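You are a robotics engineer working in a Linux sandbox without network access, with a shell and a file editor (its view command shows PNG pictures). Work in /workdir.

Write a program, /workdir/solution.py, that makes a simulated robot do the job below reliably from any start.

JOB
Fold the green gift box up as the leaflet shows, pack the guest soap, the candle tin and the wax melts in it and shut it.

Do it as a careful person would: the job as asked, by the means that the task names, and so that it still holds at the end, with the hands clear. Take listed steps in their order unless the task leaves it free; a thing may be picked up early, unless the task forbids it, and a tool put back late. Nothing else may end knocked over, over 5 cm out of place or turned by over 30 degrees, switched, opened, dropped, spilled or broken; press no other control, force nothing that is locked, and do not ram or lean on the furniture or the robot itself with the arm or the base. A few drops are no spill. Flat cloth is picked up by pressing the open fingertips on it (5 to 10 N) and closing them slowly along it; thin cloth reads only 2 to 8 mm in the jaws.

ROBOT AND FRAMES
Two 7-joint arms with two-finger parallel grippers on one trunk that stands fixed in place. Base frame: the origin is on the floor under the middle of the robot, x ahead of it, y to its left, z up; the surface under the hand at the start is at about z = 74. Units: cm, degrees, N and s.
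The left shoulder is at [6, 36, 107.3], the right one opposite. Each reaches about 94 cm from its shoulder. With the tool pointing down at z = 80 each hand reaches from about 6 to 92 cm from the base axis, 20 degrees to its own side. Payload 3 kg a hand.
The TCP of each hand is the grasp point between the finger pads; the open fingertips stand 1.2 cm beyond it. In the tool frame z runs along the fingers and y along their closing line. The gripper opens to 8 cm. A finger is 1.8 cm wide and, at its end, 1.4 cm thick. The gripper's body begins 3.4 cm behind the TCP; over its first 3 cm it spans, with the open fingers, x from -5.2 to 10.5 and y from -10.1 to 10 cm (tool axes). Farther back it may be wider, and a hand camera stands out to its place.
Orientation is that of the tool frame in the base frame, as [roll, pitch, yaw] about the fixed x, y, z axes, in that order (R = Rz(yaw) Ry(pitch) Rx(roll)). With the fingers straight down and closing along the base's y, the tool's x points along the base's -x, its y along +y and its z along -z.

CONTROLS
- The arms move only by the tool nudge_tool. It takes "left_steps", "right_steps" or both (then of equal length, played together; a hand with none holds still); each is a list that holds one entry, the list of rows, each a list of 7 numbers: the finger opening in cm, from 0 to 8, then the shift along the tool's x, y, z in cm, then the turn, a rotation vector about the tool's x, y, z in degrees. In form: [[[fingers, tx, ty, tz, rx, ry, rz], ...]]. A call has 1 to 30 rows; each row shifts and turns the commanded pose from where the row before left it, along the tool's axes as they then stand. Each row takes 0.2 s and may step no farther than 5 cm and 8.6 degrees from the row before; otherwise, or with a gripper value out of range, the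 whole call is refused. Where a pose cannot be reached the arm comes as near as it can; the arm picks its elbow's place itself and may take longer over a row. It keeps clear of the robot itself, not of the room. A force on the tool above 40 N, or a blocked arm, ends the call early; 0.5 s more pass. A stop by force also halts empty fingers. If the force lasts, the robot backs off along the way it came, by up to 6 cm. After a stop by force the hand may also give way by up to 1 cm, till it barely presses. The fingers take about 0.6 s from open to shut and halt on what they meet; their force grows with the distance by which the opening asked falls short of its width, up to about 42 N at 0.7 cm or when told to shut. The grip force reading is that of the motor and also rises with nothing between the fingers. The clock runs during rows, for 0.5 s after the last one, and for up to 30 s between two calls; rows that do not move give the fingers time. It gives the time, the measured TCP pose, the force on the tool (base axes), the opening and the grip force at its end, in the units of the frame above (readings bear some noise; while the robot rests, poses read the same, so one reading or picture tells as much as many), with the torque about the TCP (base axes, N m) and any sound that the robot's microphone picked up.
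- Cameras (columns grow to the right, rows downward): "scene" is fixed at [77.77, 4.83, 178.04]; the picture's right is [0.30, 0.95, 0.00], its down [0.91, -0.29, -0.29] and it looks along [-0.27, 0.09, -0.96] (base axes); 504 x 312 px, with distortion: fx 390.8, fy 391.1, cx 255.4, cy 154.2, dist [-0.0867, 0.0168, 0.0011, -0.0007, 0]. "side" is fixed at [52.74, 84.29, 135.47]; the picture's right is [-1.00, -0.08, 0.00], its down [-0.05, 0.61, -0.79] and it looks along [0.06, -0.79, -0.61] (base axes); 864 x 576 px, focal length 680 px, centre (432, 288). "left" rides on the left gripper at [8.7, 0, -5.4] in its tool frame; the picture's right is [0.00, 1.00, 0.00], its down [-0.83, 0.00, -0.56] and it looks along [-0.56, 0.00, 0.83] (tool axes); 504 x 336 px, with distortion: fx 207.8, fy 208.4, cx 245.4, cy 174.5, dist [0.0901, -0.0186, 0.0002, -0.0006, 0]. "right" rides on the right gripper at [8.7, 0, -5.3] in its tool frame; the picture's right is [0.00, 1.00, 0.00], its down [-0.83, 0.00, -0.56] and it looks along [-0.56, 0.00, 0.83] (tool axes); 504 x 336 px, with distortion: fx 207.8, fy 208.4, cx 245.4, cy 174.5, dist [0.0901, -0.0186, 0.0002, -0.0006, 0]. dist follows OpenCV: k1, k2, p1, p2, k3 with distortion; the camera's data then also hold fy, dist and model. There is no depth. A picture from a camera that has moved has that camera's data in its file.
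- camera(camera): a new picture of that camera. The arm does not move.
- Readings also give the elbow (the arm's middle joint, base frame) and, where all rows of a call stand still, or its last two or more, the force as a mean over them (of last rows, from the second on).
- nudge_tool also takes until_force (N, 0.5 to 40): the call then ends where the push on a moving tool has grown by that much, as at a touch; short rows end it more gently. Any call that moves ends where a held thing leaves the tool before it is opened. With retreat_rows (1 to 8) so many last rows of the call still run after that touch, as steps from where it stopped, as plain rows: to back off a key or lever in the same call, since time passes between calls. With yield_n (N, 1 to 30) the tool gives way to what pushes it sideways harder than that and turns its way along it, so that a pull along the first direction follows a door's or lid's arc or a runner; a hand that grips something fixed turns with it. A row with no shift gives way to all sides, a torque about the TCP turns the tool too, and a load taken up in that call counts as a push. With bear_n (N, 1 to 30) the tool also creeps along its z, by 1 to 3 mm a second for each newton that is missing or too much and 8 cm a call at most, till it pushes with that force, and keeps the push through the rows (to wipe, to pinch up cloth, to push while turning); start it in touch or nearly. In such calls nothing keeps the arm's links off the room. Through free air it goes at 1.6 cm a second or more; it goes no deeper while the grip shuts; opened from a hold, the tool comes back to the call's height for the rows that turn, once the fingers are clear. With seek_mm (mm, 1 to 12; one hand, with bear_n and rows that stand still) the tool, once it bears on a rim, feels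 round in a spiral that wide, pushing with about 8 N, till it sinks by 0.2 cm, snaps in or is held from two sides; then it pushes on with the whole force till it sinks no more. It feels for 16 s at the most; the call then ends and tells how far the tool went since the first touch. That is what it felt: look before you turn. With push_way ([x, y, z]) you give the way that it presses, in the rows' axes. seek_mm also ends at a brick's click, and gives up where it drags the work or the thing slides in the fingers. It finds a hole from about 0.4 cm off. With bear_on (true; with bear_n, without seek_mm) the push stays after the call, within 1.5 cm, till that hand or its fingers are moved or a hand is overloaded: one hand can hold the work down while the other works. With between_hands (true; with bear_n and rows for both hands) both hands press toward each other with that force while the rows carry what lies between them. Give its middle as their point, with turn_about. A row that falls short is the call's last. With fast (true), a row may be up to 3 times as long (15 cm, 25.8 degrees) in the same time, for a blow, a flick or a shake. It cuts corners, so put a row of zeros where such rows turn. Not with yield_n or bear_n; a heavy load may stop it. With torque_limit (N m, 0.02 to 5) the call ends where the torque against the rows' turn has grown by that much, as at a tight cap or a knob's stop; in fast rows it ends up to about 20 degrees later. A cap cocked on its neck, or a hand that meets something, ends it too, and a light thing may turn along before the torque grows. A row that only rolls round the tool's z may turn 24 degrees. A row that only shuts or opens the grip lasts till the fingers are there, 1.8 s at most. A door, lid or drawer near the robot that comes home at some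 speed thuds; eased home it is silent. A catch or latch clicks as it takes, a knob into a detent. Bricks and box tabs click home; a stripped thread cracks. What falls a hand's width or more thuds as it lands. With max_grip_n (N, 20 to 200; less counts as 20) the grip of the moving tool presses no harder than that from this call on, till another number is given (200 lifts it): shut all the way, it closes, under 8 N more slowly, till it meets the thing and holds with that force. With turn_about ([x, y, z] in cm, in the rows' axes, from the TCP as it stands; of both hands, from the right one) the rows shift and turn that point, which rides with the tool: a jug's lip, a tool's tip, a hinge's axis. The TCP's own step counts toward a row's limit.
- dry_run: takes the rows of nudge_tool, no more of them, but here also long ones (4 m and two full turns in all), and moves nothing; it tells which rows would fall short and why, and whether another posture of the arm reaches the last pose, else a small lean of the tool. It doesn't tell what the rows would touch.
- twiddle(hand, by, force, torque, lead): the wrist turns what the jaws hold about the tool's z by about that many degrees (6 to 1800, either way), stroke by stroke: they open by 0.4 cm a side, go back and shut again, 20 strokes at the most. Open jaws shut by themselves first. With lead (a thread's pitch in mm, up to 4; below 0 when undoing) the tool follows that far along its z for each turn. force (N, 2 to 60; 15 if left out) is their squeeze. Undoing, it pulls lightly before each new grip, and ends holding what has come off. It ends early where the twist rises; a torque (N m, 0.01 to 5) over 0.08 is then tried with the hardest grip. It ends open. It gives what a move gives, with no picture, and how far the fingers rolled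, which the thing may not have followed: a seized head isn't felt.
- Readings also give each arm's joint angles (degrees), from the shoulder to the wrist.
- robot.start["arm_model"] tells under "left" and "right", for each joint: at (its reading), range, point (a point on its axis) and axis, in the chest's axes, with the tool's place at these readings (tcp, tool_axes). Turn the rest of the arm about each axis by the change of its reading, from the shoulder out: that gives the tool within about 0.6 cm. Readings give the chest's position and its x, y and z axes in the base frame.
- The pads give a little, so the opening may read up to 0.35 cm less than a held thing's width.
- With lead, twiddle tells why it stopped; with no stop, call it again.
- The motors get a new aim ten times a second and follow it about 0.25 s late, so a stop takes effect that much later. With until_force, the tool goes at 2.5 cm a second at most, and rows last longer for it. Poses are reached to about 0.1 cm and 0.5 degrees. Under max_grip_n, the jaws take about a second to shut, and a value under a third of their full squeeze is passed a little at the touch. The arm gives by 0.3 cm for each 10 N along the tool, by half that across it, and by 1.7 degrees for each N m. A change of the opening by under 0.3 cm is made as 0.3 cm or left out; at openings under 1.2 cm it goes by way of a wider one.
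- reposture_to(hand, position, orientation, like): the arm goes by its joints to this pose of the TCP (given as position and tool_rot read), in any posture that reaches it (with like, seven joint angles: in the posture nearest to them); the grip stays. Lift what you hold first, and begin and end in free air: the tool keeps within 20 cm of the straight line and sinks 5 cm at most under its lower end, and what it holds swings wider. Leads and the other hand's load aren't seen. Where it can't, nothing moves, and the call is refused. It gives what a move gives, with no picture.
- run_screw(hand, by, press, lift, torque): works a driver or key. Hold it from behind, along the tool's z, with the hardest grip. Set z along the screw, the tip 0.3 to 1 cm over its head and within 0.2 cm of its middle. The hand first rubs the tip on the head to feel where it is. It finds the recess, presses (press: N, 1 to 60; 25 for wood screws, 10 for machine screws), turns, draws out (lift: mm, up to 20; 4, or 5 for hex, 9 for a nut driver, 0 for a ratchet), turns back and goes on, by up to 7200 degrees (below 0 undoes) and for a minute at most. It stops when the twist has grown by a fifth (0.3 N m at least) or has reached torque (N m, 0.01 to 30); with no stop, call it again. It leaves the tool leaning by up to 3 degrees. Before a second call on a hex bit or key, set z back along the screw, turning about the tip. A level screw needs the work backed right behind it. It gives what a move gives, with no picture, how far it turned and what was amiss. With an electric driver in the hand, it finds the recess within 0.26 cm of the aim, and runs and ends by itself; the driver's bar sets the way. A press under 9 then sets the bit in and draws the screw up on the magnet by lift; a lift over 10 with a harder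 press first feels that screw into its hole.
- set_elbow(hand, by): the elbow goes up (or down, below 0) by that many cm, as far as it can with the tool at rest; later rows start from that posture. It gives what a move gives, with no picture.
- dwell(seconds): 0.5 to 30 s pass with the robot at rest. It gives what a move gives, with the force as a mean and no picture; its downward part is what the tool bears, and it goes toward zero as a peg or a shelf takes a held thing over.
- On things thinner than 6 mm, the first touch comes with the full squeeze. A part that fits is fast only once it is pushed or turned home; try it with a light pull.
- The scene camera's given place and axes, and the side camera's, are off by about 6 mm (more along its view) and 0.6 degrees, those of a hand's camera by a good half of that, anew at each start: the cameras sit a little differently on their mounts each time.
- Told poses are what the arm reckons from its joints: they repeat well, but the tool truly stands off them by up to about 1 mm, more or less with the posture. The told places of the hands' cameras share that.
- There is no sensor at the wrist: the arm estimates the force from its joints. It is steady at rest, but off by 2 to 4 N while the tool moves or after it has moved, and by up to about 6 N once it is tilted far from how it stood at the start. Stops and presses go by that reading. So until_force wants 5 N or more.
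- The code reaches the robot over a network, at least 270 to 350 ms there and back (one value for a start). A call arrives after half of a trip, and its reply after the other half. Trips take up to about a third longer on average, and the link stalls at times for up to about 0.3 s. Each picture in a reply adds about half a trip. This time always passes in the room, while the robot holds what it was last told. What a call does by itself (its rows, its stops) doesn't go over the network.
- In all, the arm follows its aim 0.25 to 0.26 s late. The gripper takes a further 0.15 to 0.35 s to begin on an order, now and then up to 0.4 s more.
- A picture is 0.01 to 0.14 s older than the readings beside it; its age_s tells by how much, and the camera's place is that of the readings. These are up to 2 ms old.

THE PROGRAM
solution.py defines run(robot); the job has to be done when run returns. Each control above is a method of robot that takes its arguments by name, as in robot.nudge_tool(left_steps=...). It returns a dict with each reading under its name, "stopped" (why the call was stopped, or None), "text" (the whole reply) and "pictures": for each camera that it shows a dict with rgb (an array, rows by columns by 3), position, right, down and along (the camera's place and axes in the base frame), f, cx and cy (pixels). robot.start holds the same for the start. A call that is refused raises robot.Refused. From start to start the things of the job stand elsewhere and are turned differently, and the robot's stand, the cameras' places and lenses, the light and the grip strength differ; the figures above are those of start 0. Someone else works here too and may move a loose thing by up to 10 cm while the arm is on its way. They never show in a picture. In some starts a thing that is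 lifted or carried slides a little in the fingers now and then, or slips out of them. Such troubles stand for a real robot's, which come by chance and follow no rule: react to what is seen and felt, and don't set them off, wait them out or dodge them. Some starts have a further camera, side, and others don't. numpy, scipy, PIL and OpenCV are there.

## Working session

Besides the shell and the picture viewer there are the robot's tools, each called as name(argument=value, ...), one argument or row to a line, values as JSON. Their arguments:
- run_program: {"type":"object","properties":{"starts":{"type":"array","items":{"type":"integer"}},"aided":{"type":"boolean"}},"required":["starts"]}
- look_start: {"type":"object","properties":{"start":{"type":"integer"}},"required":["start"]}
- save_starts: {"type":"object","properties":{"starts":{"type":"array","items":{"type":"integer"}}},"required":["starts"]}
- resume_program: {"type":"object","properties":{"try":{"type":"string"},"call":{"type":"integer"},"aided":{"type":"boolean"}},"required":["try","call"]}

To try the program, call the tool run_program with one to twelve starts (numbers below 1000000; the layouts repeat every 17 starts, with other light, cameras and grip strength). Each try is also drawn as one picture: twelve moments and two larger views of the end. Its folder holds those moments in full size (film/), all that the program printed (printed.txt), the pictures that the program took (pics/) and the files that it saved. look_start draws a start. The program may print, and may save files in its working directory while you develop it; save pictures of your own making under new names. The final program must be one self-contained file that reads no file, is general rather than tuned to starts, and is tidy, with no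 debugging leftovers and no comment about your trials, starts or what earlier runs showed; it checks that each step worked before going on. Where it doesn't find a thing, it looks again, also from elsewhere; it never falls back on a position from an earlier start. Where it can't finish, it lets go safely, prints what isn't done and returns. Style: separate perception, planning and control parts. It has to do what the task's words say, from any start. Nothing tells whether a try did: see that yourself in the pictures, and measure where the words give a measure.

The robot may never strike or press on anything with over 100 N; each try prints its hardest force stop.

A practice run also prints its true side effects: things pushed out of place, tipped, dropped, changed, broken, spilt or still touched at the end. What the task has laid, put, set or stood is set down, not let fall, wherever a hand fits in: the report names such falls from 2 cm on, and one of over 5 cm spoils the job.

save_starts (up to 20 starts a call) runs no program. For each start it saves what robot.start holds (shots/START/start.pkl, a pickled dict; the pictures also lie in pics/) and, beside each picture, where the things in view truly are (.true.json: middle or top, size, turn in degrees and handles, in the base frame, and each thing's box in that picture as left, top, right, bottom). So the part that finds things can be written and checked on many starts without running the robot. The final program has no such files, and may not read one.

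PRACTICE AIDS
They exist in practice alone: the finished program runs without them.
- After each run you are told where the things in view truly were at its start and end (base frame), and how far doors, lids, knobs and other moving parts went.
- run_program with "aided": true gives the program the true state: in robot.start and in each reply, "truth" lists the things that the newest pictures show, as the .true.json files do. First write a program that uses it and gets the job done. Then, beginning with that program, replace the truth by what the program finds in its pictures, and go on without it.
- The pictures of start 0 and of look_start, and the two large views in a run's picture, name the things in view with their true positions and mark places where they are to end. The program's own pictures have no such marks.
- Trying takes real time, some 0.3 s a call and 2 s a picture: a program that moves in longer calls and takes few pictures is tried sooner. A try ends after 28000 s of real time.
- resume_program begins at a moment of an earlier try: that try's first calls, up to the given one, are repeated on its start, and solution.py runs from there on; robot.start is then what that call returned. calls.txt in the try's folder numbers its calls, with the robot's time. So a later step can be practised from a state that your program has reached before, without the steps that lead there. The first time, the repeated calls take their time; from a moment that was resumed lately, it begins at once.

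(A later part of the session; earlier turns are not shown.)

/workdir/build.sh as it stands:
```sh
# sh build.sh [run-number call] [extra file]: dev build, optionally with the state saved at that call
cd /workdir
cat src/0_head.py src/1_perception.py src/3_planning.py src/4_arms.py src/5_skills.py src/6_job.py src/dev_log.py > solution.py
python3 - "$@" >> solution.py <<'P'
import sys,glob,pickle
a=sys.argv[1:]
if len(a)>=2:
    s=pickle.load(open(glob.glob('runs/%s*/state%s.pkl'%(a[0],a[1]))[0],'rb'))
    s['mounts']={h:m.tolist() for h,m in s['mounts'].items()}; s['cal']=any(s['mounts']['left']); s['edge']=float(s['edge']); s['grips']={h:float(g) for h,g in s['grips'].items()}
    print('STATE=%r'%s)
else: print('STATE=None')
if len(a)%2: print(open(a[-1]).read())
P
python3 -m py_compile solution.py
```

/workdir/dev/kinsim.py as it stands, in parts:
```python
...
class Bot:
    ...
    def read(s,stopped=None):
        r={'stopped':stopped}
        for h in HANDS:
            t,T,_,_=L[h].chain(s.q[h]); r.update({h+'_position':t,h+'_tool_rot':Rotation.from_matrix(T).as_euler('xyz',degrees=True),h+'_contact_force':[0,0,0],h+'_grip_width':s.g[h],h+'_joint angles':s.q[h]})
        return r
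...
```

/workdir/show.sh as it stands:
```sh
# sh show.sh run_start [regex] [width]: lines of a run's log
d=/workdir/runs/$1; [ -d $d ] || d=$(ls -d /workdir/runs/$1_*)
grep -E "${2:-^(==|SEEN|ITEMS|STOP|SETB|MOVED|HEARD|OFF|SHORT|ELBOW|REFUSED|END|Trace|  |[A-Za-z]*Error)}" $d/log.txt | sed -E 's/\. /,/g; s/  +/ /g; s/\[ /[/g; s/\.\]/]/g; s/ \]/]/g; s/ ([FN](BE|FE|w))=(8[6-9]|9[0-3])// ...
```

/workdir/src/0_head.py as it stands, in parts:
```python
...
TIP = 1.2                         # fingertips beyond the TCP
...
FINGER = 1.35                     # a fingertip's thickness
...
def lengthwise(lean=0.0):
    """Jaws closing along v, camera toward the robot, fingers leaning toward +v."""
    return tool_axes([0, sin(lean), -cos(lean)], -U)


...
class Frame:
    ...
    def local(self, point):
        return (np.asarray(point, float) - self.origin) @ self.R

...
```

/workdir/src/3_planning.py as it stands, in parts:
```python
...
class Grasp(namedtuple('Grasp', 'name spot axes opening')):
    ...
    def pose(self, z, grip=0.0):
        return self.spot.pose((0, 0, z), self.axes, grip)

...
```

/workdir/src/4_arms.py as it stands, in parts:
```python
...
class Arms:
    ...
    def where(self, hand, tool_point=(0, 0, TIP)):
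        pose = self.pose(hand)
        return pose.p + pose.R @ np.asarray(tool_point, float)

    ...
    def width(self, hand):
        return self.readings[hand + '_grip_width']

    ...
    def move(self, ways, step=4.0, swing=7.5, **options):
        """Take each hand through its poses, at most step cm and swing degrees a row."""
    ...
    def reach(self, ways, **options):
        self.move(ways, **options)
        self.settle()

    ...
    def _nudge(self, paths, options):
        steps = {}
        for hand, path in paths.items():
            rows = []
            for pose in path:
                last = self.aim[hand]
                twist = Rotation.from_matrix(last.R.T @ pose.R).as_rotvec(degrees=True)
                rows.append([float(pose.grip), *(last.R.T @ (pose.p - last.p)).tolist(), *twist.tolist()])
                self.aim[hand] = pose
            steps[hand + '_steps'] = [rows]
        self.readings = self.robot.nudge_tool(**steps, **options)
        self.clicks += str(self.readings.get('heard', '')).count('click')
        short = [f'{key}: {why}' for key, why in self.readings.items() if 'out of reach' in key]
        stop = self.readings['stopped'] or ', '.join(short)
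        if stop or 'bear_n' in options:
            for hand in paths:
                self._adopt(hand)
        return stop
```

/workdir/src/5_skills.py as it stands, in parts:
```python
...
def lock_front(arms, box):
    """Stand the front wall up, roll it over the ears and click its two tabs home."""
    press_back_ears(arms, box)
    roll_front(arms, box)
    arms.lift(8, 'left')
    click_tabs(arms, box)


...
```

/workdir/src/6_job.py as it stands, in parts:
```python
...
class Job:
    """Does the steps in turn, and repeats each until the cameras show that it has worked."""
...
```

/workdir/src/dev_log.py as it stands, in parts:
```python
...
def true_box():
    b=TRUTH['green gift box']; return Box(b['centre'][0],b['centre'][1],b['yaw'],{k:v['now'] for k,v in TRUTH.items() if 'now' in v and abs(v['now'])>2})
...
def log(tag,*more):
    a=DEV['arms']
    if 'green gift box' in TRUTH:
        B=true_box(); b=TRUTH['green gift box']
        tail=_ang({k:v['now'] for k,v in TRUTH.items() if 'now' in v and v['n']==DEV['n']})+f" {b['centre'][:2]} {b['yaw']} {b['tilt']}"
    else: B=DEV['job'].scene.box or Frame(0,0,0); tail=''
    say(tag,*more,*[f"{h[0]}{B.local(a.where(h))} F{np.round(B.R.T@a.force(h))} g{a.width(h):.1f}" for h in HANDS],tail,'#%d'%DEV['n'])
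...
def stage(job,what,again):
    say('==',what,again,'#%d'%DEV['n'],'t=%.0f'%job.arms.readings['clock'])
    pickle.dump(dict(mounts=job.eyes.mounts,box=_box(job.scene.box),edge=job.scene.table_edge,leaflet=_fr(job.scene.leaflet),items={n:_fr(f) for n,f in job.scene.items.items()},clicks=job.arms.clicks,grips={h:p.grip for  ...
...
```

```bash
cd /workdir; cat tabs.sh; sh show.sh 088_start1 '.' 230 | sed -n '/== lock the front wall 0/,$p' | grep -v ITEMS | sed -E 's/ F=1[89]//; s/ L=-?[01]//; s/ BW=-?[01]//' | head -64
```

```text
d=$(ls -d runs/* | tail -1); sed -E 's/\. /,/g; s/  +/ /g; s/ l\[[^]]*\] F\[[^]]*\] g[0-9.]+//; s/ ([FN](BE|FE|w))=[0-9]+//g' $d/log.txt | cut -c1-140
== lock the front wall 0 #297 t=600
OFF left [0.01 0.02 -0.82] [25, 4, -5,138, 1, 38,-70] #298
ears pressed l[0.24 8.54 5.15] F[-2,-2,15] g6.8 r[4.92 -12.06 23.06] F[0,0,2] g8.0 FS=82 IW=23 NS=83 [52.2, 5.2] 0.0 0 #302
ears pressed l[0.2 8.55 4.88] F[-3,-3,14] g6.0 r[4.92 -12.06 23.06] F[0,0,2] g8.0 FS=86 IW=23 NS=88 [52.2, 5.2] 0.0 0 #303
ears pressed l[0.15 8.57 4.53] F[-3,-3,14] g5.2 r[4.92 -12.06 23.06] F[0,0,2] g8.0 FS=92 IW=23 NS=92 [52.2, 5.2] 0.0 0 #304
over l[0.1 8.47 4.52] F[-3,-2,15] g5.2 r[0.1 -8.91 5.78] F[-1,-3, 4] g5.2 FS=92 FW=91 IW=50 NS=92 WT=27 [52.3, 5.2] 0.0 0 #307
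(-6.5, 5.7, 12, 4.6) l[0.11 8.48 4.52] F[-2,-2,15] g5.2 r[0.09 -8.64 5.45] F[0, 2, 8] g4.7 FS=92 IW=61 NS=92 WT=28 [52.3, 5.2] 0.0 0 #308
(-6.6, 5, 12, 3.6) l[0.11 8.49 4.52] F[-2,-2,15] g5.2 r[0.08 -8.22 4.81] F[-1, 2, 7] g3.6 FS=92 FW=88 IW=72 NS=92 WT=38 [52.3, 5.2] 0.0 0 #309
(-6.6, 4.3, 6, 2.5) l[0.11 8.51 4.52] F[-1,-3,14] g5.2 r[0.08 -7.75 4.37] F[-2, 2, 7] g2.5 FS=92 IW=86 NS=92 WT=42 [52.3, 5.2] 0.0 0 #310
(-6.3, 3.9, 0, 2.7) l[0.1 8.52 4.53] F[-1,-2,14] g5.2 r[0.09 -7.56 4.06] F[-1, 0, 5] g2.5 FS=92 IW=91 NS=92 WT=42 [52.3, 5.2] 0.0 0 #311
(-5.4, 3, 0, 3.5) l[0.1 8.53 4.53] F[-1,-2,14] g5.2 r[0.03 -7.1 3.02] F[0, 1, 4] g3.5 FS=92 IW=95 NS=92 WT=40 [52.3, 5.2] 0.0 0 #312
(-5.6, 1.8, 0, 3.3) l[0.09 8.54 4.53] F[-2,-2,15] g5.2 r[0.03 -7.23 1.79] F[0,1,4] g3.3 FS=92 IW=108 NS=92 WT=40 [52.3, 5.2] 0.0 0 #313
(-6.4, 1.4, 0, 2.4) l[0.1 8.44 4.53] F[-1,-2,14] g5.2 r[0.04 -7.72 1.36] F[0,1,3] g2.4 FS=92 IW=122 NS=92 WT=38 [52.3, 5.3] 0.0 0 #314
(-7.2, 1.4, 0, 1.6) l[0.11 8.44 4.54] F[-1,-2,15] g5.2 r[0, -8.01 1.35] F[-2, 3, 1] g1.6 FS=92 IW=126 NS=92 WT=43 [52.3, 5.3] 0.0 0 #315
centred l[-0.02 8.42 11.9] F[-1,-2, 1] g5.4 r[0.07 -8.2 1.39] F[-1, 0, 0] g1.1 FW=91 IW=125 WT=50 [52.3, 5.4] 0.0 0 #317
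tabs 5 1.2 l[-0.03 8.52 11.9] F[-1,-2, 1] g5.4 r[0.07 -8.09 1.17] F[-1, 0, 3] g1.4 FS=88 IW=122 NS=88 WT=51 [52.3, 5.3] 0.0 0 #318
tabs 5 0.0 l[0.07 8.31 11.9] F[-1,-2, 1] g5.4 r[0.12 -8.32 1.09] F[-2,-1, 6] g0.9 FS=88 IW=121 NS=88 WT=58 [52.2, 5.5] 0.0 0 #319
tabs 16 0.0 l[0.05 8.31 11.92] F[-1,-2, 1] g5.4 r[0.12 -8.3 1.08] F[-6,-4,17] g0.9 FS=88 IW=120 NS=88 WT=59 [52.2, 5.5] 0.0 0 #320
tabs 16 1.2 l[-0.04 8.42 11.91] F[-1,-2, 1] g5.4 r[0.1 -8.17 0.99] F[-2,-1,14] g1.4 FS=88 IW=116 NS=88 WT=58 [52.3, 5.4] 0.0 1 #321
tabs 5 1.2 l[-0.03 8.42 11.9] F[-1,-2, 1] g5.4 r[0.06 -8.18 0.99] F[-2,-1, 6] g1.3 FS=88 IW=117 NS=88 WT=58 [52.3, 5.4] 0.0 0 #322
tabs 5 0.0 l[0.07 8.22 11.9] F[-1,-2, 1] g5.4 r[0.14 -8.38 0.99] F[0,1,4] g0.9 FS=88 IW=120 NS=88 WT=59 [52.2, 5.6] 0.0 0 #323
tabs 20 0.0 l[0.04 8.21 11.92] F[-1,-2, 0] g5.4 r[0.14 -8.38 0.98] F[-7,-5,22] g0.9 FS=88 IW=120 NS=88 WT=60 [52.2, 5.6] 0.0 0 #324
tabs 20 1.2 l[-0.05 8.22 11.92] F[-1,-2, 1] g5.4 r[0.1 -8.25 0.89] F[-4,-1,20] g1.2 FS=88 IW=108 NS=88 WT=69 [52.3, 5.6] 0.0 0 #325
tabs 5 1.2 l[-0.03 8.42 11.9] F[-1,-2, 1] g5.4 r[0.08 -8.17 0.93] F[0, 2, 3] g1.2 FS=88 IW=110 NS=88 WT=66 [52.3, 5.4] 0.0 0 #326
tabs 5 0.0 l[-0.03 8.22 11.9] F[-1,-2, 1] g5.4 r[0.09 -8.36 0.93] F[0,0, 3] g0.9 FS=88 IW=114 NS=88 WT=66 [52.3, 5.6] 0.0 0 #327
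tabs 26 0.0 l[-0.07 8.22 11.93] F[-1,-2, 1] g5.4 r[0.1 -8.34 0.93] F[-8,-4,26] g0.9 FS=88 IW=114 NS=88 WT=66 [52.3, 5.6] 0.0 0 #328
tabs 26 1.2 l[-0.07 8.22 11.93] F[-1,-2, 1] g5.4 r[0.14 -8.15 0.86] F[-6,-1,26] g1.4 FS=88 IW=105 NS=88 WT=69 [52.3, 5.6] 0.0 0 #329
STOP stopped in row 4 (right hand): the held thing left the tool; #330
tabs 5 1.2 l[-0.13 8.22 11.9] F[-1,-3, 0] g5.4 r[0.11 -8.13 0.93] F[0,-3, 5] g1.3 FS=88 IW=109 NS=88 WT=66 [52.4, 5.6] 0.0 0 #331
tabs 5 0.0 l[-0.12 8.02 11.9] F[-1,-2, 0] g5.4 r[0.1 -8.3 0.93] F[-2,-2, 7] g0.9 FS=88 IW=114 NS=88 WT=66 [52.4, 5.8] 0.0 0 #332
tabs 30 0.0 l[-0.17 7.91 11.93] F[-1,-3, 0] g5.4 r[0.15 -8.37 0.9] F[-7,-5,28] g0.9 FS=88 IW=113 NS=88 WT=67 [52.4, 5.9] 0.0 0 #333
tabs 30 1.2 l[-0.18 7.91 11.93] F[-1,-2, 0] g5.4 r[0.16 -8.23 0.88] F[-8,-5,31] g1.3 FS=88 FW=91 IW=107 NS=88 WT=69 [52.4, 5.9] 0.0 0 #334
OFF right [-0.1 0.21 -1.33] [38, 7, -6,126, 1, 46, 31] #336
HEARD thud #338
SEEN 0.88 [57.03 -3.25] 2.4 FS=78 FW=41 IW=72 NS=79 err [0.03 -0.05] 0.4 FW=-10 WT=35 #340
== lock the front wall 1 #340 t=691
ears pressed l[0.18 8.44 5.27] F[0,-3,15] g6.8 r[0.2 -3.65 23.02] F[0,1,0] g8.0 FS=80 IW=72 NS=82 [57.0, -3.2] 2.0 0 #345
ears pressed l[0.16 8.43 4.99] F[-2,-1,15] g6.0 r[0.2 -3.64 23.03] F[1,1,0] g8.0 FS=84 IW=72 NS=86 [57.0, -3.2] 2.0 0 #346
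ears pressed l[0.15 8.41 4.66] F[-4,0,14] g5.2 r[0.2 -3.64 23.03] F[0,1,0] g8.0 IW=72 NS=91 [57.0, -3.2] 2.0 0 #347
over l[0.09 8.47 4.65] F[-1,-1,14] g5.2 r[0.07 -8.82 5.7] F[1,0, 1] g5.3 FW=51 IW=72 NS=91 WT=37 [57.1, -3.2] 2.0 0 #349
(-6.5, 5.7, 12, 4.6) l[0.08 8.48 4.65] F[-1,0,14] g5.2 r[0.11 -8.94 5.43] F[-1,-3, 6] g4.6 FW=51 IW=74 NS=91 WT=46 [57.1, -3.2] 2.0 0 #350
(-6.6, 5, 12, 3.6) l[0.08 8.32 4.65] F[-1,0,14] g5.2 r[0.2 -9.07 5.3] F[-5,-11, 18] g3.8 FW=53 IW=58 NS=91 WT=62 [57.1, -3.0] 2.0 0 #351
(-6.6, 4.3, 6, 2.5) l[0.16 7.77 4.61] F[0,-1,14] g5.2 r[0.1 -9.08 5.2] F[-3,-12, 22] g2.7 FBE=98 FFE=97 FW=57 IW=48 NBE=97 NS=91 WT=70 [57.2, -2.5] 3.0 0 #352
(-6.3, 3.9, 0, 2.7) l[0.13 7.75 4.54] F[0,-1,14] g5.2 r[0.14 -8.71 5.23] F[-6,-12, 30] g2.7 FBE=99 FFE=117 FS=91 FW=62 IW=56 NBE=97 NS=92 WT=63 [57.2, -2.5] 3.0 0 #353
STOP stopped in row 3 (right hand): the force on the tool passed its limit at 49 N (the readings are from after the stop); #354
SETBACK stopped in row 3 (right hand): the force on the tool passed its limit at 49 N (the readings are from l[0.16 7.74 4.78] F[-1,-1, 6] g5.3 r[0.2 -8.52 5.35] F[1,0,4] g2.7 FBE=100 FFE=102 FW=58 IW=74 NBE=98 WT=46 [57.3, -2.5] 
SEEN 0.93 [57.31 -2.48] 3.0 FS=79 FW=48 IW=52 NS=80 err [0.01 0.02] 0.0 FW=-4 IW=-20 WT=13 #361
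== lock the front wall 2 #361 t=735
ears pressed l[0.18 8.48 5.2] F[-2,-3,15] g6.8 r[4.53 -12.78 22.98] F[1,1,1] g8.0 FS=79 IW=72 NS=83 [57.3, -2.5] 3.0 0 #366
ears pressed l[0.13 8.45 4.88] F[-3, 1,15] g6.0 r[4.53 -12.78 22.98] F[1,1,1] g8.0 FS=85 IW=72 NS=87 [57.3, -2.5] 3.0 0 #367
ears pressed l[0.14 8.48 4.59] F[-5,-3,14] g5.2 r[4.52 -12.78 22.98] F[1,1,1] g8.0 IW=72 NS=92 [57.3, -2.5] 3.0 0 #368
over l[0.08 8.5 4.57] F[-4,-1,15] g5.2 r[-0.16 -8.66 5.74] F[0,0, 1] g5.3 FW=52 IW=72 NS=92 WT=39 [57.4, -2.5] 3.0 0 #370
(-6.5, 5.7, 12, 4.6) l[0.08 8.51 4.57] F[-4,-2,14] g5.2 r[-0.17 -8.84 5.44] F[-2,-4, 7] g4.6 FW=52 IW=73 NS=92 WT=49 [57.4, -2.5] 3.0 0 #371
(-6.6, 5, 12, 3.6) l[0.09 8.32 4.55] F[-3,0,15] g5.2 r[-0.08 -8.98 5.34] F[-4,-10, 19] g3.8 FW=54 IW=55 NS=92 WT=65 [57.4, -2.3] 3.0 0 #372
(-6.6, 4.3, 6, 2.5) l[-0.04 7.97 4.53] F[-2,-2,16] g5.2 r[-0.02 -8.77 5.24] F[-5,-12, 25] g2.7 FBE=99 FFE=102 FS=91 FW=60 IW=43 NBE=97 NS=92 WT=74 [57.5, -2.0] 3.0 0 #373
(-6.3, 3.9, 0, 2.7) l[-0.07 7.87 4.53] F[-1,-4,14] g5.2 r[0.01 -8.55 5.21] F[-7,-12, 31] g2.7 FBE=99 FFE=114 FS=91 FW=64 IW=47 NBE=98 NS=92 WT=70 [57.5, -1.9] 3.0 0 #374
STOP stopped in row 3 (right hand): the force on the tool passed its limit at 51 N (the readings are from after the stop); #375
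SETBACK stopped in row 3 (right hand): the force on the tool passed its limit at 51 N (the readings are from l[0, 7.81 4.7] F[-1,-1, 8] g5.3 r[-0.01 -8.29 5.28] F[-4,-1, 7] g3.5 FBE=101 FFE=98 FW=62 IW=69 NBE=99 NS=91 WT=51 [57.6,
SEEN 0.93 [57.64 -1.92] 3.6 FS=79 FW=48 IW=52 NS=79 err [0.04 -0.02] 0.6 IW=-17 WT=11 #383
STOPPED could not lock the front wall l[4.71 21.44 23.01] F[-2,-3,-1] g8.0 r[4.68 -12.57 22.98] F[1,0,1] g8.0 FS=79 FW=52 IW=69 WT=41 [57.6, -1.9] 3.0 0 #383
END t=782 real=677 l[4.71 21.44 23.01] F[-2,-3,-1] g8.0 r[4.68 -12.57 22.98] F[1,0,1] g8.0 FS=79 FW=52 IW=69 WT=41 [57.6, -1.9] 3.0 0 #383
```

```bash
cd /workdir; cat > lock.sh <<'E'
# sh lock.sh run: compact view of the lock steps
sed -n '/== lock the front wall/,/== crease the back/p' runs/$1/log.txt | grep -E "${2:-^(over|\(|centred|tabs|seated|HEARD|STOP|==|SEEN)}" | sed -E 's/\. /,/g; s/  +/ /g; s/ l\[[^]]*\] F\[[^]]*\] g[0-9.]+//; s/ ([FN](BE|FE|w|S)|F|L|BW)=-?[0-9]+//g; s/\[ /[/g; s/\.\]/]/g; s/ \]/]/g; s/ \[[0-9., -]+\] -?[0-9.]+ [0-9] #/ #/' | cut -c1-120
E
for r in 087_start9 087_start6 088_start13 088_start7 088_start3; do echo $r; sh lock.sh $r '^(\(-7.2|\(-5.4|centred|tabs|seated|HEARD|== lock the front wall [12])' | sed '/== lock/,$d'; done
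```

```text
087_start9
(-5.4, 3, 0, 3.5) r[-0.06 -7.21 3.09] F[1,-1, 4] g3.5 FW=89 IW=104 WT=30 #242
(-7.2, 1.4, 0, 1.6) r[-0.03 -7.96 1.38] F[1,5,0] g1.8 FW=90 IW=130 WT=35 #245
centred r[-0.07 -8.29 1.47] F[0,-1,-0] g1.0 FW=91 IW=124 WT=52 #247
tabs 5 1.2 r[-0.08 -8.11 1.4] F[1,-2, 3] g1.4 FW=90 IW=123 WT=49 #248
tabs 5 0.0 r[0.01 -8.39 1.29] F[-1,-1, 4] g0.9 FW=91 IW=121 WT=58 #249
tabs 16 0.0 r[-0.13 -8.37 1.28] F[-4,-4,16] g0.9 FW=90 IW=120 WT=59 #250
tabs 16 1.2 r[-0, -8.13 0.94] F[-3,-2,16] g1.4 FW=90 IW=118 WT=55 #251
tabs 5 1.2 r[-0.02 -8.24 0.95] F[1,-1, 5] g1.3 FW=90 IW=119 WT=55 #252
tabs 5 0.0 r[-0.09 -8.34 0.93] F[-3,-1, 6] g0.9 FW=90 IW=121 WT=59 #253
tabs 20 0.0 r[-0.08 -8.32 0.92] F[-5,-3,20] g0.9 FW=90 IW=120 WT=59 #254
tabs 20 1.2 r[-0.08 -8.21 0.8] F[-7,-2,21] g1.3 FW=90 IW=107 WT=69 #255
tabs 5 1.2 r[-0.1 -8.3 0.84] F[0,-1, 5] g1.3 FW=90 IW=109 WT=68 #256
tabs 5 0.0 r[-0.11 -8.42 0.84] F[0,-0, 4] g0.9 FW=90 IW=112 WT=68 #257
tabs 26 0.0 r[-0.11 -8.4 0.84] F[-7,-5,26] g0.9 FW=90 IW=112 WT=68 #258
tabs 26 1.2 r[-0.1 -8.27 0.82] F[-8,-6,25] g1.3 FW=91 IW=107 WT=69 #259
tabs 5 1.2 r[-0.16 -8.37 0.84] F[1,-1, 5] g1.2 FW=90 IW=109 WT=68 #260
tabs 5 0.0 r[-0.1 -8.4 0.83] F[1,-1, 4] g0.9 FW=90 IW=109 WT=72 #261
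tabs 30 0.0 r[-0.07 -8.39 0.81] F[-11, -6, 29] g0.9 FW=90 IW=109 WT=71 #262
HEARD click, click #263
tabs 30 1.2 r[-0.14 -8.23 0.59] F[-13, -5, 32] g1.2 FW=90 IW=92 WT=88 #263
seated r[-0.15 -8.22 0.59] F[-6,-2,21] g1.6 FW=90 IW=92 WT=88 #264
087_start6
(-5.4, 3, 0, 3.5) r[0.02 -7.03 3.07] F[1,2,3] g3.5 FW=90 IW=68 WT=65 #239
(-7.2, 1.4, 0, 1.6) r[0.05 -8.15 1.38] F[-2, 3,-1] g1.7 FW=89 IW=103 WT=69 #243
centred r[-0.01 -8.33 1.5] F[-0, 2,-1] g0.9 FW=90 IW=108 WT=72 #245
tabs 5 1.2 r[0.02 -8.2 0.93] F[-2, 1, 4] g1.2 FW=90 IW=109 WT=70 #246
tabs 5 0.0 r[0.06 -8.27 0.92] F[-3, 0, 7] g0.9 FW=90 IW=108 WT=72 #247
tabs 16 0.0 r[0.07 -8.27 0.92] F[-4,-1,17] g0.9 FW=90 IW=108 WT=72 #248
tabs 16 1.2 r[0.09 -8.22 0.92] F[-5,-2,17] g1.2 FW=90 IW=109 WT=70 #249
tabs 5 1.2 r[0.06 -8.26 0.93] F[-1, 1, 5] g1.2 FW=90 IW=109 WT=70 #250
tabs 5 0.0 r[0.04 -8.29 0.89] F[-0,-0, 4] g0.9 FW=90 IW=108 WT=73 #251
tabs 20 0.0 r[0.05 -8.28 0.89] F[-5,-2,19] g0.9 FW=90 IW=108 WT=73 #252
HEARD click, click #253
tabs 20 1.2 r[0.08 -8.17 0.78] F[-5,-0,18] g1.2 FW=90 IW=98 WT=82 #253
seated r[0.1 -8.14 0.71] F[-6,-0,22] g1.6 FW=90 IW=91 WT=88 #254
088_start13
(-5.4, 3, 0, 3.5) r[-0.02 -6.93 3.17] F[-2,-3, 7] g3.5 FW=90 IW=40 WT=89 #243
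(-7.2, 1.4, 0, 1.6) r[0.06 -7.74 1.78] F[-1, 1, 8] g2.0 FW=89 IW=68 WT=93 #246
centred r[0.12 -7.76 1.79] F[-0,-3, 9] g1.8 FW=90 IW=82 WT=82 #248
tabs 5 1.2 r[0.07 -7.85 1.8] F[-0,-1, 7] g1.7 FW=90 IW=89 WT=78 #249
tabs 5 0.0 r[0.07 -8.29 1.82] F[1,-1, 5] g0.9 FW=90 IW=107 WT=73 #250
tabs 16 0.0 r[0.09 -8.27 1.81] F[-5,-1,17] g0.9 FW=90 IW=107 WT=73 #251
HEARD click, click #252
tabs 16 1.2 r[0.2 -8.13 0.81] F[-3,-4,16] g1.3 FW=90 IW=98 WT=81 #252
seated r[0.22 -8.01 0.69] F[-4,-1,21] g1.6 FW=90 IW=91 WT=88 #253
088_start7
(-5.4, 3, 0, 3.5) r[-0.01 -7.05 3.13] F[-3,-5, 4] g3.5 FW=90 IW=64 WT=67 #243
(-7.2, 1.4, 0, 1.6) r[0.03 -8.33 1.43] F[-3, 2, 0] g1.7 FW=90 IW=106 WT=69 #247
centred r[0.1 -8.34 1.49] F[-1,-1, 1] g0.9 FW=90 IW=110 WT=70 #249
tabs 5 1.2 r[0.19 -8.16 1.29] F[-2,-1, 3] g1.3 FW=90 IW=108 WT=68 #250
tabs 5 0.0 r[0.11 -8.32 1.18] F[-3,-0, 4] g0.9 FW=90 IW=108 WT=72 #251
tabs 16 0.0 r[0.12 -8.32 1.18] F[-8,-3,15] g0.9 FW=90 IW=108 WT=72 #252
tabs 16 1.2 r[0.14 -8.14 0.9] F[-5,-2,16] g1.3 FW=90 IW=106 WT=70 #253
tabs 5 1.2 r[0.18 -8.18 0.91] F[-1, 0, 6] g1.2 FW=90 IW=106 WT=70 #254
tabs 5 0.0 r[0.19 -8.35 0.88] F[-1,-1, 6] g0.9 FW=90 IW=108 WT=72 #255
tabs 20 0.0 r[0.19 -8.34 0.88] F[-7,-4,20] g0.9 FW=90 IW=108 WT=72 #256
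tabs 20 1.2 r[0.14 -8.22 0.87] F[-6,-1,20] g1.2 FW=90 IW=109 WT=70 #257
tabs 5 1.2 r[0.18 -8.31 0.88] F[1,1,5] g1.2 FW=90 IW=108 WT=70 #258
tabs 5 0.0 r[0.08 -8.3 0.87] F[-2,-1, 3] g0.9 FW=90 IW=108 WT=72 #259
tabs 26 0.0 r[0.12 -8.36 0.86] F[-9,-5,26] g0.9 FW=90 IW=108 WT=72 #260
HEARD click, click #261
tabs 26 1.2 r[0.18 -8.22 0.66] F[-8,-1,25] g1.2 FW=90 IW=91 WT=88 #261
seated r[0.19 -8.25 0.66] F[-6,-0,21] g1.6 FW=90 IW=91 WT=88 #262
088_start3
(-5.4, 3, 0, 3.5) r[-0.05 -7.06 3.07] F[2,2,4] g3.5 FW=90 IW=102 WT=32 #274
(-7.2, 1.4, 0, 1.6) r[-0.05 -7.92 1.23] F[-1, 4, 0] g1.7 FW=90 IW=128 WT=38 #277
centred r[-0.01 -8.36 1.36] F[-0, 2, 1] g0.9 FW=91 IW=123 WT=56 #279
tabs 5 1.2 r[-0.12 -8.38 1.14] F[1,0,4] g0.9 FW=91 IW=123 WT=56 #280
tabs 5 0.0 r[-0.11 -8.37 1.09] F[1,1,4] g0.9 FW=90 IW=121 WT=58 #281
tabs 16 0.0 r[-0.08 -8.36 1.07] F[-4,-1,16] g0.9 FW=90 IW=120 WT=59 #282
tabs 16 1.2 r[-0.01 -8.18 0.98] F[-3, 0,14] g1.4 FW=90 IW=115 WT=59 #283
tabs 5 1.2 r[-0.07 -8.24 0.99] F[1,0,5] g1.2 FW=90 IW=117 WT=58 #285
tabs 5 0.0 r[-0.01 -8.34 0.98] F[0,2,4] g0.9 FW=90 IW=120 WT=59 #286
tabs 20 0.0 r[-0, -8.33 0.97] F[-4,-0,21] g0.9 FW=90 IW=120 WT=60 #287
tabs 20 1.2 r[0, -8.25 0.86] F[-5,-1,20] g1.3 FW=90 IW=108 WT=69 #288
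tabs 5 1.2 r[0, -8.33 0.89] F[1,2,5] g1.3 FW=90 IW=110 WT=68 #289
tabs 5 0.0 r[-0.01 -8.32 0.89] F[1,4,5] g0.9 FW=90 IW=112 WT=68 #290
tabs 26 0.0 r[0, -8.31 0.89] F[-7,-2,26] g0.9 FW=90 IW=112 WT=68 #291
tabs 26 1.2 r[0.02 -8.2 0.88] F[-7,-4,28] g1.3 FW=91 IW=107 WT=69 #292
tabs 5 1.2 r[-0.06 -8.24 0.89] F[1,2,4] g1.2 FW=90 IW=109 WT=67 #293
tabs 5 0.0 r[-0.04 -8.34 0.88] F[-1, 1,10] g0.9 FW=90 IW=113 WT=67 #294
tabs 30 0.0 r[-0.07 -8.43 0.92] F[-8,-4,32] g0.9 FW=90 IW=113 WT=67 #295
tabs 30 1.2 r[-0.02 -8.28 0.88] F[-7,-4,29] g1.2 FW=90 IW=109 WT=69 #296
HEARD thud #298
```

```bash
cd /workdir; for r in 088_start13 087_start6 088_start1 088_start3; do n=$(grep -m1 '== turn the back ears' runs/$r/log.txt | sed 's/.*#\([0-9]*\).*/\1/'); echo $r; sed -n "$((n+5)),$((n+17))p" runs/$r/q.txt | cut -d' ' -f1-15 | sed 's/, /,/g; s/nudge_tool//' | awk '{print $1,$2,$4}' | paste - - ; done
```

```text
088_start13
188 [30,24,-2,146,5,10,23] p[45,16,76]	189 [30,24,-2,146,5,10,23] p[45,16,76]
190 [30,24,-2,146,5,10,23] p[45,16,76]	191 [26,-16,-10,152,-4,44,18] p[45,25,98]
192 reposture_to e[6,38,140]	193 [25,3,-14,127,5,70,8] p[51,26,98]
196 [14,17,-7,153,33,11,-26] p[45,35,78]	197 [15,16,-8,154,32,12,-25] p[45,35,78]
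198 [13,20,-6,152,38,10,-31] p[45,35,76]	199 [13,22,-5,151,39,8,-31] p[45,35,76]
200 [14,22,-5,152,39,8,-29] p[45,34,76]	201 [19,22,-8,152,36,8,-26] p[45,34,75]
202 [19,22,-8,152,36,8,-25] p[45,34,75]	
087_start6
179 [27,29,-4,135,7,16,22] p[52,17,76]	180 [27,29,-4,135,7,16,22] p[52,17,76]
181 [27,29,-4,135,7,16,22] p[52,17,76]	182 [27,29,-4,135,7,16,22] p[52,17,76]
183 [27,29,-4,135,7,16,22] p[52,17,76]	184 [27,29,-4,135,7,16,22] p[52,17,76]
185 [27,29,-4,135,7,16,22] p[52,17,76]	186 [24,-6,-12,142,-2,45,18] p[52,26,98]
187 reposture_to e[11,36,140]	188 [22,13,-14,115,7,73,8] p[57,27,97]
191 [11,21,-8,144,25,16,-17] p[51,36,78]	192 [12,20,-8,145,25,16,-16] p[51,36,78]
193 [11,24,-7,144,30,13,-20] p[51,36,76]	
088_start1
264 [12,22,-10,142,27,18,-22] p[52,36,78]	265 [11,25,-8,141,28,15,-24] p[52,36,76]
266 [11,27,-8,141,28,14,-23] p[52,36,76]	267 [12,26,-8,141,28,14,-22] p[52,36,76]
268 [15,27,-10,141,26,14,-20] p[52,35,75]	269 [15,27,-10,141,26,14,-20] p[52,35,75]
270 [20,27,-14,141,23,14,-16] p[52,35,76]	271 [25,27,-19,141,20,14,-11] p[52,35,76]
272 [30,28,-23,142,17,14,-7] p[52,35,76]	273 [36,28,-27,142,14,15,-3] p[52,35,76]
274 [40,29,-31,142,12,16,0] p[52,35,77]	275 [46,30,-35,141,10,17,4] p[52,34,77]
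276 [49,31,-38,141,8,18,7] p[52,34,77]	
088_start3
229 [21,30,-19,130,33,25,-26] p[58,37,78]	230 [23,29,-21,130,34,26,-26] p[58,36,78]
231 [21,32,-19,129,36,24,-28] p[58,36,76]	232 [20,33,-18,128,36,24,-28] p[58,36,76]
233 [21,33,-18,128,36,24,-27] p[58,36,76]	234 [24,34,-20,128,34,23,-24] p[58,36,75]
235 [24,34,-20,128,33,23,-24] p[58,36,75]	236 [27,34,-22,129,31,23,-21] p[58,35,76]
237 [30,34,-25,129,28,23,-18] p[58,35,76]	238 [34,35,-28,129,26,23,-14] p[58,35,76]
239 [38,36,-31,130,23,23,-10] p[58,35,76]	240 [42,37,-34,130,21,24,-7] p[58,35,77]
241 [45,38,-36,129,19,24,-4] p[58,34,77]	
```

```bash
cd /workdir; cat dev/x_click.py 2>/dev/null | head -30; grep -m1 '== lock' runs/088_start3/log.txt; cat > dev/x_roll.py <<'E'
def roll_front(arms, box):
    def inner_pad(v, z, lean, grip=5.3, thick=0.0):
        return box.pose((0, v, z), lengthwise(lean), grip, (0, grip / 2 + thick, TIP))
    arms.reach({'right': [inner_pad(-17, 12, 12), inner_pad(-17.5, 6.6, 12)]})
    arms.move({'right': [inner_pad(-9, 6.8, 12, thick=FINGER)]}, step=0.6)
    log('(up')
    for v, z in ((-8, 6.6), (-7.5, 6.2), (-7, 5.8)):
        arms.move({'right': [inner_pad(v, z, 12, thick=FINGER)] * 2}, step=0.3)
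        log('(corner %.1f %.1f' % (v, z))
    way = ((-7.3, 5.4, 12, 4.2), (-7.1, 5.0, 12, 3.3), (-7.1, 4.5, 6, 2.2), (-6.4, 3.9, 0, 2.6), (-5.4, 3, 0, 3.5),
           (-5.6, 1.8, 0, 3.3), (-6.4, 1.4, 0, 2.4), (-7.2, 1.4, 0, 1.6))
    for place in way:
        arms.move({'right': [inner_pad(*place)] * 2}, step=0.4)
        log(str(place))
def _do(s):
    stage(s,'lock the front wall',0); lock_front(s.arms,s.scene.box)
Job.do=_do
E
sh build.sh 088_start1 297 dev/x_roll.py
```

```text
def _do(s):
    for h in HANDS: s.arms.aim[h] = s.arms.pose(h)
    click_tabs(s.arms, s.scene.box)
Job.do=_do
== lock the front wall 0 #260 t=528
```

resume_program(
  try="088_start1",
  call=297,
  aided=true,
)

```text
start 1: the program ran to its end; ended at 638 s after 17 calls; force stops 2, the hardest at 44 N; side effects: none; picture: runs/089_start1/film.png
truly, at the start (base frame, cm): green gift box middle [57.3, 4.2, 74.1], turned -13.0 degrees; guest soap middle [42.4, -15.7, 75.1], turned 46.0 degrees; green gift box inside top [57.3, 4.3, 74.3], turned -13.0 degrees; candle tin middle [71.3, -14.5, 75.1], turned -150.0 degrees; wax melts middle [74.8, -27.8, 75.0], turned -30.0 degrees; green gift box back wall middle [59.9, 15.0, 74.1], turned to -0.0 degrees (shut 90.0, open 0.0); green gift box left back ear middle [49.5, 17.4, 74.1], turned to 0.0 degrees (shut 90.0, open 0.0); green gift box inner wall middle [53.4, -12.2, 74.1], turned to 0.0 degrees (shut 90.0, open 0.0); green gift box lid middle [62.3, 25.4, 74.1], turned to 0.0 degrees (shut 90.0, open 0.0); green gift box left side middle [46.9, 6.6, 74.1], turned to 0.0 degrees (shut 90.0, open 0.0); green gift box left lid wing middle [53.0, 27.9, 74.1], turned to 0.0 degrees (shut 90.0, open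 0.0); green gift box wall top middle [54.1, -9.5, 74.1], turned to -0.0 degrees (shut 90.0, open 0.0); green gift box right back ear middle [70.2, 12.5, 74.1], turned to 0.0 degrees (shut 90.0, open 0.0); green gift box front wall middle [54.7, -6.7, 74.1], turned to -0.0 degrees (shut 90.0, open 0.0); green gift box right lid wing middle [71.8, 23.5, 74.1], turned to 0.0 degrees (shut 90.0, open 0.0); green gift box left front ear middle [44.3, -4.3, 74.1], turned to -0.0 degrees (shut 90.0, open 0.0)
truly, at the end (base frame, cm): green gift box middle [52.5, 6.3, 74.2], turned 0.0 degrees; guest soap middle [42.3, -25.1, 75.1], turned 46.0 degrees; green gift box inside top [52.5, 6.5, 74.3], turned 0.0 degrees; candle tin middle [63.5, -25.0, 75.1], turned -150.0 degrees; wax melts middle [74.8, -27.8, 75.0], turned -30.0 degrees; green gift box inner wall middle [52.5, -4.6, 81.1], turned to 23.2 degrees (shut 90.0, open 0.0); green gift box wall top middle [52.5, -5.5, 78.4], turned to 35.8 degrees (shut 90.0, open 0.0); green gift box right back ear middle [58.4, 14.6, 77.1], turned to 90.1 degrees (shut 90.0, open 0.0); green gift box left back ear middle [46.6, 14.6, 77.2], turned to 89.6 degrees (shut 90.0, open 0.0); green gift box front wall middle [52.5, -3.9, 76.1], turned to 51.6 degrees (shut 90.0, open 0.0); green gift box left front ear middle [46.7, -2.1, 77.2], turned to 88.6 degrees (shut 90.0, open 0.0); green gift box right front ear middle [58.3, -2.0, 77.2], turned to 91.2 degrees (shut 90.0, open 0.0); green gift box back wall middle [52.6, 17.5, 74.1], turned to -0.0 degrees (shut 90.0, open 0.0); green gift box right side middle [61.2, 6.3, 76.6], turned to 79.1 degrees (shut 90.0, open 0.0); green gift box left side middle [43.8, 6.3, 76.6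], turned to 77.4 degrees (shut 90.0, open 0.0); green gift box lid middle [52.6, 28.1, 74.1], turned to -0.0 degrees (shut 90.0, open 0.0)
truly, parts that move: green gift box back wall turns from 90 (shut) to 0 (open) degrees: -0 at the start, -0 to 0.1 on the way, -0 at the end; green gift box left back ear turns from 90 (shut) to 0 (open) degrees: 0 at the start, -10.2 to 168 on the way, 89.6 at the end; green gift box inner wall turns from 90 (shut) to 0 (open) degrees: 0 at the start, 0 to 49.6 on the way, 23.2 at the end; green gift box lid turns from 90 (shut) to 0 (open) degrees: 0 at the start, -0.1 to 0 on the way, -0 at the end; green gift box left side turns from 90 (shut) to 0 (open) degrees: 0 at the start, 0 to 141.7 on the way, 77.4 at the end; green gift box left lid wing turns from 90 (shut) to 0 (open) degrees: 0 at the start, 0 to 164.9 on the way, 89.8 at the end; green gift box wall top turns from 90 (shut) to 0 (open) degrees: -0 at the start, -0.1 to 69.5 on the way, 35.8 at the end; green gift box right back ear turns from 90 (shut) to 0 (open) degrees: 0 at the start, -16.3 to 170.3 on the way, 90.1 at the end
Stopped: stopped in row 3 (right hand): the force on the tool passed its limit at 44 N (the readings are from after the stop); the commanded pose is now the measured one. Not done: fold the box, pack the guest soap, pack the candle tin, pack the wax melts, shut the box.
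```

```bash
cd /workdir; sh lock.sh $(ls runs | tail -1)
```

```text
== lock the front wall 0 #0 t=601
(up r[0.01 -12.95 6.16] F[-1,-1, 5] g5.3 FW=82 IW=29 WT=5 #8
(corner -8.0 6.6 r[0.03 -12.03 5.96] F[-0,-1, 5] g5.3 FW=90 IW=29 WT=5 #9
(corner -7.5 6.2 r[0.03 -11.52 5.67] F[-3,-2, 8] g5.2 FW=91 IW=41 WT=13 #10
(corner -7.0 5.8 r[0.05 -11.13 5.27] F[-1,-6, 9] g5.2 FW=91 IW=45 WT=28 #11
(-7.3, 5.4, 12, 4.2) r[-0, -10.36 5.3] F[-3,-10, 11] g4.0 FW=91 IW=34 WT=44 #12
(-7.1, 5.0, 12, 3.3) r[-0.01 -9.64 5.23] F[-1,-6,14] g3.2 FW=91 IW=29 WT=58 #13
(-7.1, 4.5, 6, 2.2) r[0.03 -9.03 5.3] F[-5,-7,23] g2.1 FW=90 IW=30 WT=70 #14
STOP stopped in row 3 (right hand): the force on the tool passed its limit at 44 N (the readings are from after the stop
STOPPED stopped in row 3 (right hand): the force on the tool passed its limit at 44 N (the readings are from after the s
```

```bash
cd /workdir; sh show.sh 089_start1 '.' 200 | sed -E 's/ F=1[89]//; s/ L=-?[01]//; s/ BW=-?[01]//; s/ [FN]S=[0-9]+//g' | tail -12
```

```text
ears pressed l[0.29 8.52 4.86] F[-2,0,16] g6.0 r[4.92 -12.03 23.04] F[0,0, 2] g8.0 IW=23 [52.2, 5.2] 0.0 0 #5
ears pressed l[0.25 8.56 4.52] F[-6,-1,15] g5.2 r[4.92 -12.03 23.05] F[0,0, 2] g8.0 IW=23 [52.2, 5.2] 0.0 0 #6
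(up l[0.18 8.55 4.52] F[-4,-1,15] g5.2 r[0.01 -12.95 6.16] F[-1,-1, 5] g5.3 FW=82 IW=29 WT=5 [52.3, 5.2] 0.0 0 #8
(corner -8.0 6.6 l[0.19 8.55 4.52] F[-4,-1,15] g5.2 r[0.03 -12.03 5.96] F[0,-1, 5] g5.3 IW=29 WT=5 [52.3, 5.2] 0.0 0 #9
(corner -7.5 6.2 l[0.19 8.55 4.52] F[-4,-1,15] g5.2 r[0.03 -11.52 5.67] F[-3,-2, 8] g5.2 FW=91 IW=41 WT=13 [52.3, 5.2] 0.0 0 #10
(corner -7.0 5.8 l[0.2 8.56 4.52] F[-4,-1,15] g5.2 r[0.05 -11.13 5.27] F[-1,-6, 9] g5.2 FW=91 IW=45 WT=28 [52.3, 5.2] 0.0 0 #11
(-7.3, 5.4, 12, 4.2) l[0.2 8, 4.57] F[0, 0,15] g5.3 r[0, -10.36 5.3] F[-3,-10, 11] g4.0 FBE=98 FW=91 IW=34 NBE=97 WT=44 [52.4, 5.8] 0.0 0 #12
(-7.1, 5.0, 12, 3.3) l[0.2 7.87 4.58] F[-1,-2,15] g5.3 r[-0.01 -9.64 5.23] F[-1,-6,14] g3.2 FBE=100 FW=91 IW=29 NBE=99 WT=58 [52.4, 5.9] 0.0 0 #13
(-7.1, 4.5, 6, 2.2) l[0.19 7.86 4.59] F[0,-2,14] g5.3 r[0.03 -9.03 5.3] F[-5,-7,23] g2.1 FBE=100 IW=30 NBE=100 WT=70 [52.4, 5.9] 0.0 0 #14
STOP stopped in row 3 (right hand): the force on the tool passed its limit at 44 N (the readings are from after the stop); #15
STOPPED stopped in row 3 (right hand): the force on the tool passed its limit at 44 N (the readings are from after the stop); #15
END t=637 real=37 l[0.07 8.55 9.41] F[1,-2,-0] g5.4 r[0.03 -9.28 10.37] F[0, 1, 0] g2.6 FW=52 IW=23 WT=36 [52.5, 6.3] 0.0 0 #17
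```

```bash
cd /workdir; cat > dev/x_roll.py <<'E'
def roll_front(arms, box):
    def inner_pad(v, z, lean, grip=5.3, thick=0.0):
        return box.pose((0, v, z), lengthwise(lean), grip, (0, grip / 2 + thick, TIP))
    arms.reach({'right': [inner_pad(-17, 12, 20), inner_pad(-17.5, 6.8, 20)]})
    arms.move({'right': [inner_pad(-9.5, 6.8, 20), inner_pad(-7.2, 6.6, 20)]}, step=0.6)
    log('over')
    way = ((-7.1, 6.1, 20, 5.3), (-7.0, 5.6, 20, 5.3), (-6.9, 5.1, 20, 5.3), (-6.9, 4.7, 20, 5.3), (-6.9, 4.3, 20, 5.3), (-6.6, 4.1, 10, 3.4), (-6.2, 3.9, 0, 2.8), (-5.4, 3, 0, 3.5),
           (-5.6, 1.8, 0, 3.3), (-6.4, 1.4, 0, 2.4), (-7.2, 1.4, 0, 1.6))
    for place in way:
        arms.move({'right': [inner_pad(*place)] * 2}, step=0.4)
        log(str(place), np.round(true_box().local(arms.where('right',(0,arms.width('right')/2,TIP)))[1:],2))
def _do(s):
    stage(s,'lock the front wall',0); lock_front(s.arms,s.scene.box)
Job.do=_do
E
sh build.sh 088_start1 297 dev/x_roll.py; sed -i 's/s\/ \\\[\[0-9., -\]+\\\] -?\[0-9.\]+ \[0-9\] #\/ #\/; *//' lock.sh; python3 - <<'E'
s=open('/workdir/lock.sh').read()
s=s.replace(r"s/ \[[0-9., -]+\] -?[0-9.]+ [0-9] #/ #/", r"s/ \[[0-9.]+, ([0-9.-]+)\] -?[0-9.]+ [0-9]+ #/ y\1 #/")
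open('/workdir/lock.sh','w').write(s)
E
```

```text
(no output)
```

resume_program(
  try="088_start1",
  call=297,
  aided=true,
)

```text
start 1: the program ran to its end; ended at 660 s after 28 calls; force stops 0; side effects: none; picture: runs/090_start1/film.png
truly, at the start (base frame, cm): green gift box middle [57.3, 4.2, 74.1], turned -13.0 degrees; guest soap middle [42.4, -15.7, 75.1], turned 46.0 degrees; green gift box inside top [57.3, 4.3, 74.3], turned -13.0 degrees; candle tin middle [71.3, -14.5, 75.1], turned -150.0 degrees; wax melts middle [74.8, -27.8, 75.0], turned -30.0 degrees; green gift box back wall middle [59.9, 15.0, 74.1], turned to -0.0 degrees (shut 90.0, open 0.0); green gift box left back ear middle [49.5, 17.4, 74.1], turned to 0.0 degrees (shut 90.0, open 0.0); green gift box inner wall middle [53.4, -12.2, 74.1], turned to 0.0 degrees (shut 90.0, open 0.0); green gift box lid middle [62.3, 25.4, 74.1], turned to 0.0 degrees (shut 90.0, open 0.0); green gift box left side middle [46.9, 6.6, 74.1], turned to 0.0 degrees (shut 90.0, open 0.0); green gift box left lid wing middle [53.0, 27.9, 74.1], turned to 0.0 degrees (shut 90.0, open 0.0); green gift box wall top middle [54.1, -9.5, 74.1], turned to -0.0 degrees (shut 90.0, open 0.0); green gift box right back ear middle [70.2, 12.5, 74.1], turned to 0.0 degrees (shut 90.0, open 0.0); green gift box front wall middle [54.7, -6.7, 74.1], turned to -0.0 degrees (shut 90.0, open 0.0); green gift box right lid wing middle [71.8, 23.5, 74.1], turned to 0.0 degrees (shut 90.0, open 0.0); green gift box left front ear middle [44.3, -4.3, 74.1], turned to -0.0 degrees (shut 90.0, open 0.0)
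truly, at the end (base frame, cm): green gift box middle [52.4, 5.6, 74.2], turned 0.0 degrees; guest soap middle [42.3, -25.1, 75.1], turned 46.0 degrees; green gift box inside top [52.4, 5.8, 74.3], turned 0.0 degrees; candle tin middle [63.5, -25.0, 75.1], turned -150.0 degrees; wax melts middle [74.8, -27.8, 75.0], turned -30.0 degrees; green gift box inner wall middle [52.4, -2.4, 76.7], turned to 90.6 degrees (shut 90.0, open 0.0); green gift box front wall middle [52.4, -3.1, 76.7], turned to 89.4 degrees (shut 90.0, open 0.0); green gift box wall top middle [52.4, -2.8, 79.2], turned to 88.6 degrees (shut 90.0, open 0.0); green gift box right front ear middle [57.6, -2.8, 76.7], turned to 89.6 degrees (shut 90.0, open 0.0); green gift box left front ear middle [47.1, -2.7, 76.7], turned to 89.6 degrees (shut 90.0, open 0.0); green gift box right side middle [60.6, 5.6, 76.7], turned to 89.2 degrees (shut 90.0, open 0.0); green gift box left side middle [44.2, 5.6, 76.7], turned to 89.2 degrees (shut 90.0, open 0.0); green gift box right back ear middle [57.8, 13.9, 76.7], turned to 89.7 degrees (shut 90.0, open 0.0); green gift box left back ear middle [47.0, 14.0, 76.7], turned to 89.2 degrees (shut 90.0, open 0.0); green gift box back wall middle [52.4, 16.8, 74.1], turned to -0.0 degrees (shut 90.0, open 0.0); green gift box lid middle [52.4, 27.4, 74.1], turned to 0.0 degrees (shut 90.0, open 0.0)
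truly, parts that move: green gift box back wall turns from 90 (shut) to 0 (open) degrees: -0 at the start, -0.1 to 0.3 on the way, -0 at the end; green gift box left back ear turns from 90 (shut) to 0 (open) degrees: 0 at the start, 0 to 91.6 on the way, 89.2 at the end; green gift box inner wall turns from 90 (shut) to 0 (open) degrees: 0 at the start, 0 to 107 on the way, 90.6 at the end; green gift box lid turns from 90 (shut) to 0 (open) degrees: 0 at the start, 0 to 0.1 on the way, 0 at the end; green gift box left side turns from 90 (shut) to 0 (open) degrees: 0 at the start, 0 to 92 on the way, 89.2 at the end; green gift box left lid wing turns from 90 (shut) to 0 (open) degrees: 0 at the start, 0 to 89.8 on the way, 89.8 at the end; green gift box wall top turns from 90 (shut) to 0 (open) degrees: -0 at the start, -0 to 95.1 on the way, 88.6 at the end; green gift box right back ear turns from 90 (shut) to 0 (open) degrees: 0 at the start, 0 to 91.8 on the way, 89.7 at the end
The box is folded, packed and shut.
```

```bash
cd /workdir; sh lock.sh $(ls runs | tail -1)
```

```text
== lock the front wall 0 #0 t=601
over r[-0.04 -9.9 5.72] F[-2,-5, 4] g5.2 FW=91 IW=46 WT=18 y5.2 #8
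(-7.1, 6.1, 20, 5.3) [-7.33 6.3] r[0.02 -9.79 5.4] F[-3,-4, 8] g5.2 FW=91 IW=48 WT=23 y5.3 #9
(-7.0, 5.6, 20, 5.3) [-7.08 5.94] r[-0.01 -9.57 5.03] F[-3,-2,10] g5.3 FW=91 IW=48 WT=36 y5.3 #10
(-6.9, 5.1, 20, 5.3) [-6.92 5.45] r[0, -9.42 4.53] F[-2, 0, 9] g5.3 FW=90 IW=48 WT=52 y5.3 #11
(-6.9, 4.7, 20, 5.3) [-6.89 5.07] r[0.01 -9.4 4.14] F[-2, 0,11] g5.3 FW=90 IW=47 WT=64 y5.3 #12
(-6.9, 4.3, 20, 5.3) [-6.89 4.84] r[0.02 -9.4 3.91] F[-2,-0,14] g5.3 FW=90 IW=50 WT=69 y5.3 #13
(-6.6, 4.1, 10, 3.4) [-6.45 4.26] r[-0.05 -8.12 3.96] F[-1, 1, 5] g3.4 FW=85 IW=46 WT=80 y5.2 #14
(-6.2, 3.9, 0, 2.8) [-6.28 3.94] r[-0.05 -7.72 3.94] F[-1,-3, 4] g2.9 FW=86 IW=48 WT=82 y5.3 #15
(-5.4, 3, 0, 3.5) [-5.42 3.12] r[-0.01 -7.19 3.12] F[-1,-2, 6] g3.5 FW=89 IW=49 WT=82 y5.3 #16
(-5.6, 1.8, 0, 3.3) [-5.68 1.91] r[-0.08 -7.27 1.91] F[1,0,5] g3.2 FW=90 IW=50 WT=95 y5.3 #17
STOP stopped in row 3 (right hand): the held thing left the tool; the commanded pose is now the measured one #18
(-6.4, 1.4, 0, 2.4) [-6.66 1.52] r[-0.06 -7.74 1.51] F[1,-1, 4] g2.2 FW=90 IW=73 WT=89 y5.3 #19
(-7.2, 1.4, 0, 1.6) [-6.81 1.49] r[-0.05 -7.83 1.48] F[1,6,3] g2.0 FW=89 IW=76 WT=87 y5.3 #20
centred r[0.06 -8.07 1.56] F[0,-1, 4] g1.5 FW=90 IW=97 WT=73 y5.3 #22
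tabs 5 1.2 r[0.06 -8.06 1.53] F[-0,-0, 5] g1.5 FW=90 IW=98 WT=73 y5.3 #23
tabs 5 0.0 r[0.07 -8.36 1.51] F[-0,-0, 6] g0.9 FW=90 IW=107 WT=73 y5.6 #24
tabs 16 0.0 r[0.07 -8.36 1.51] F[-2,-3,17] g0.9 FW=90 IW=107 WT=73 y5.6 #25
HEARD click, click #26
tabs 16 1.2 r[-0.02 -8.27 0.76] F[-3,-1,15] g1.2 FW=90 IW=98 WT=81 y5.6 #26
seated r[-0.02 -8.22 0.66] F[-5,-0,21] g1.6 FW=90 IW=91 WT=88 y5.6 #27
```

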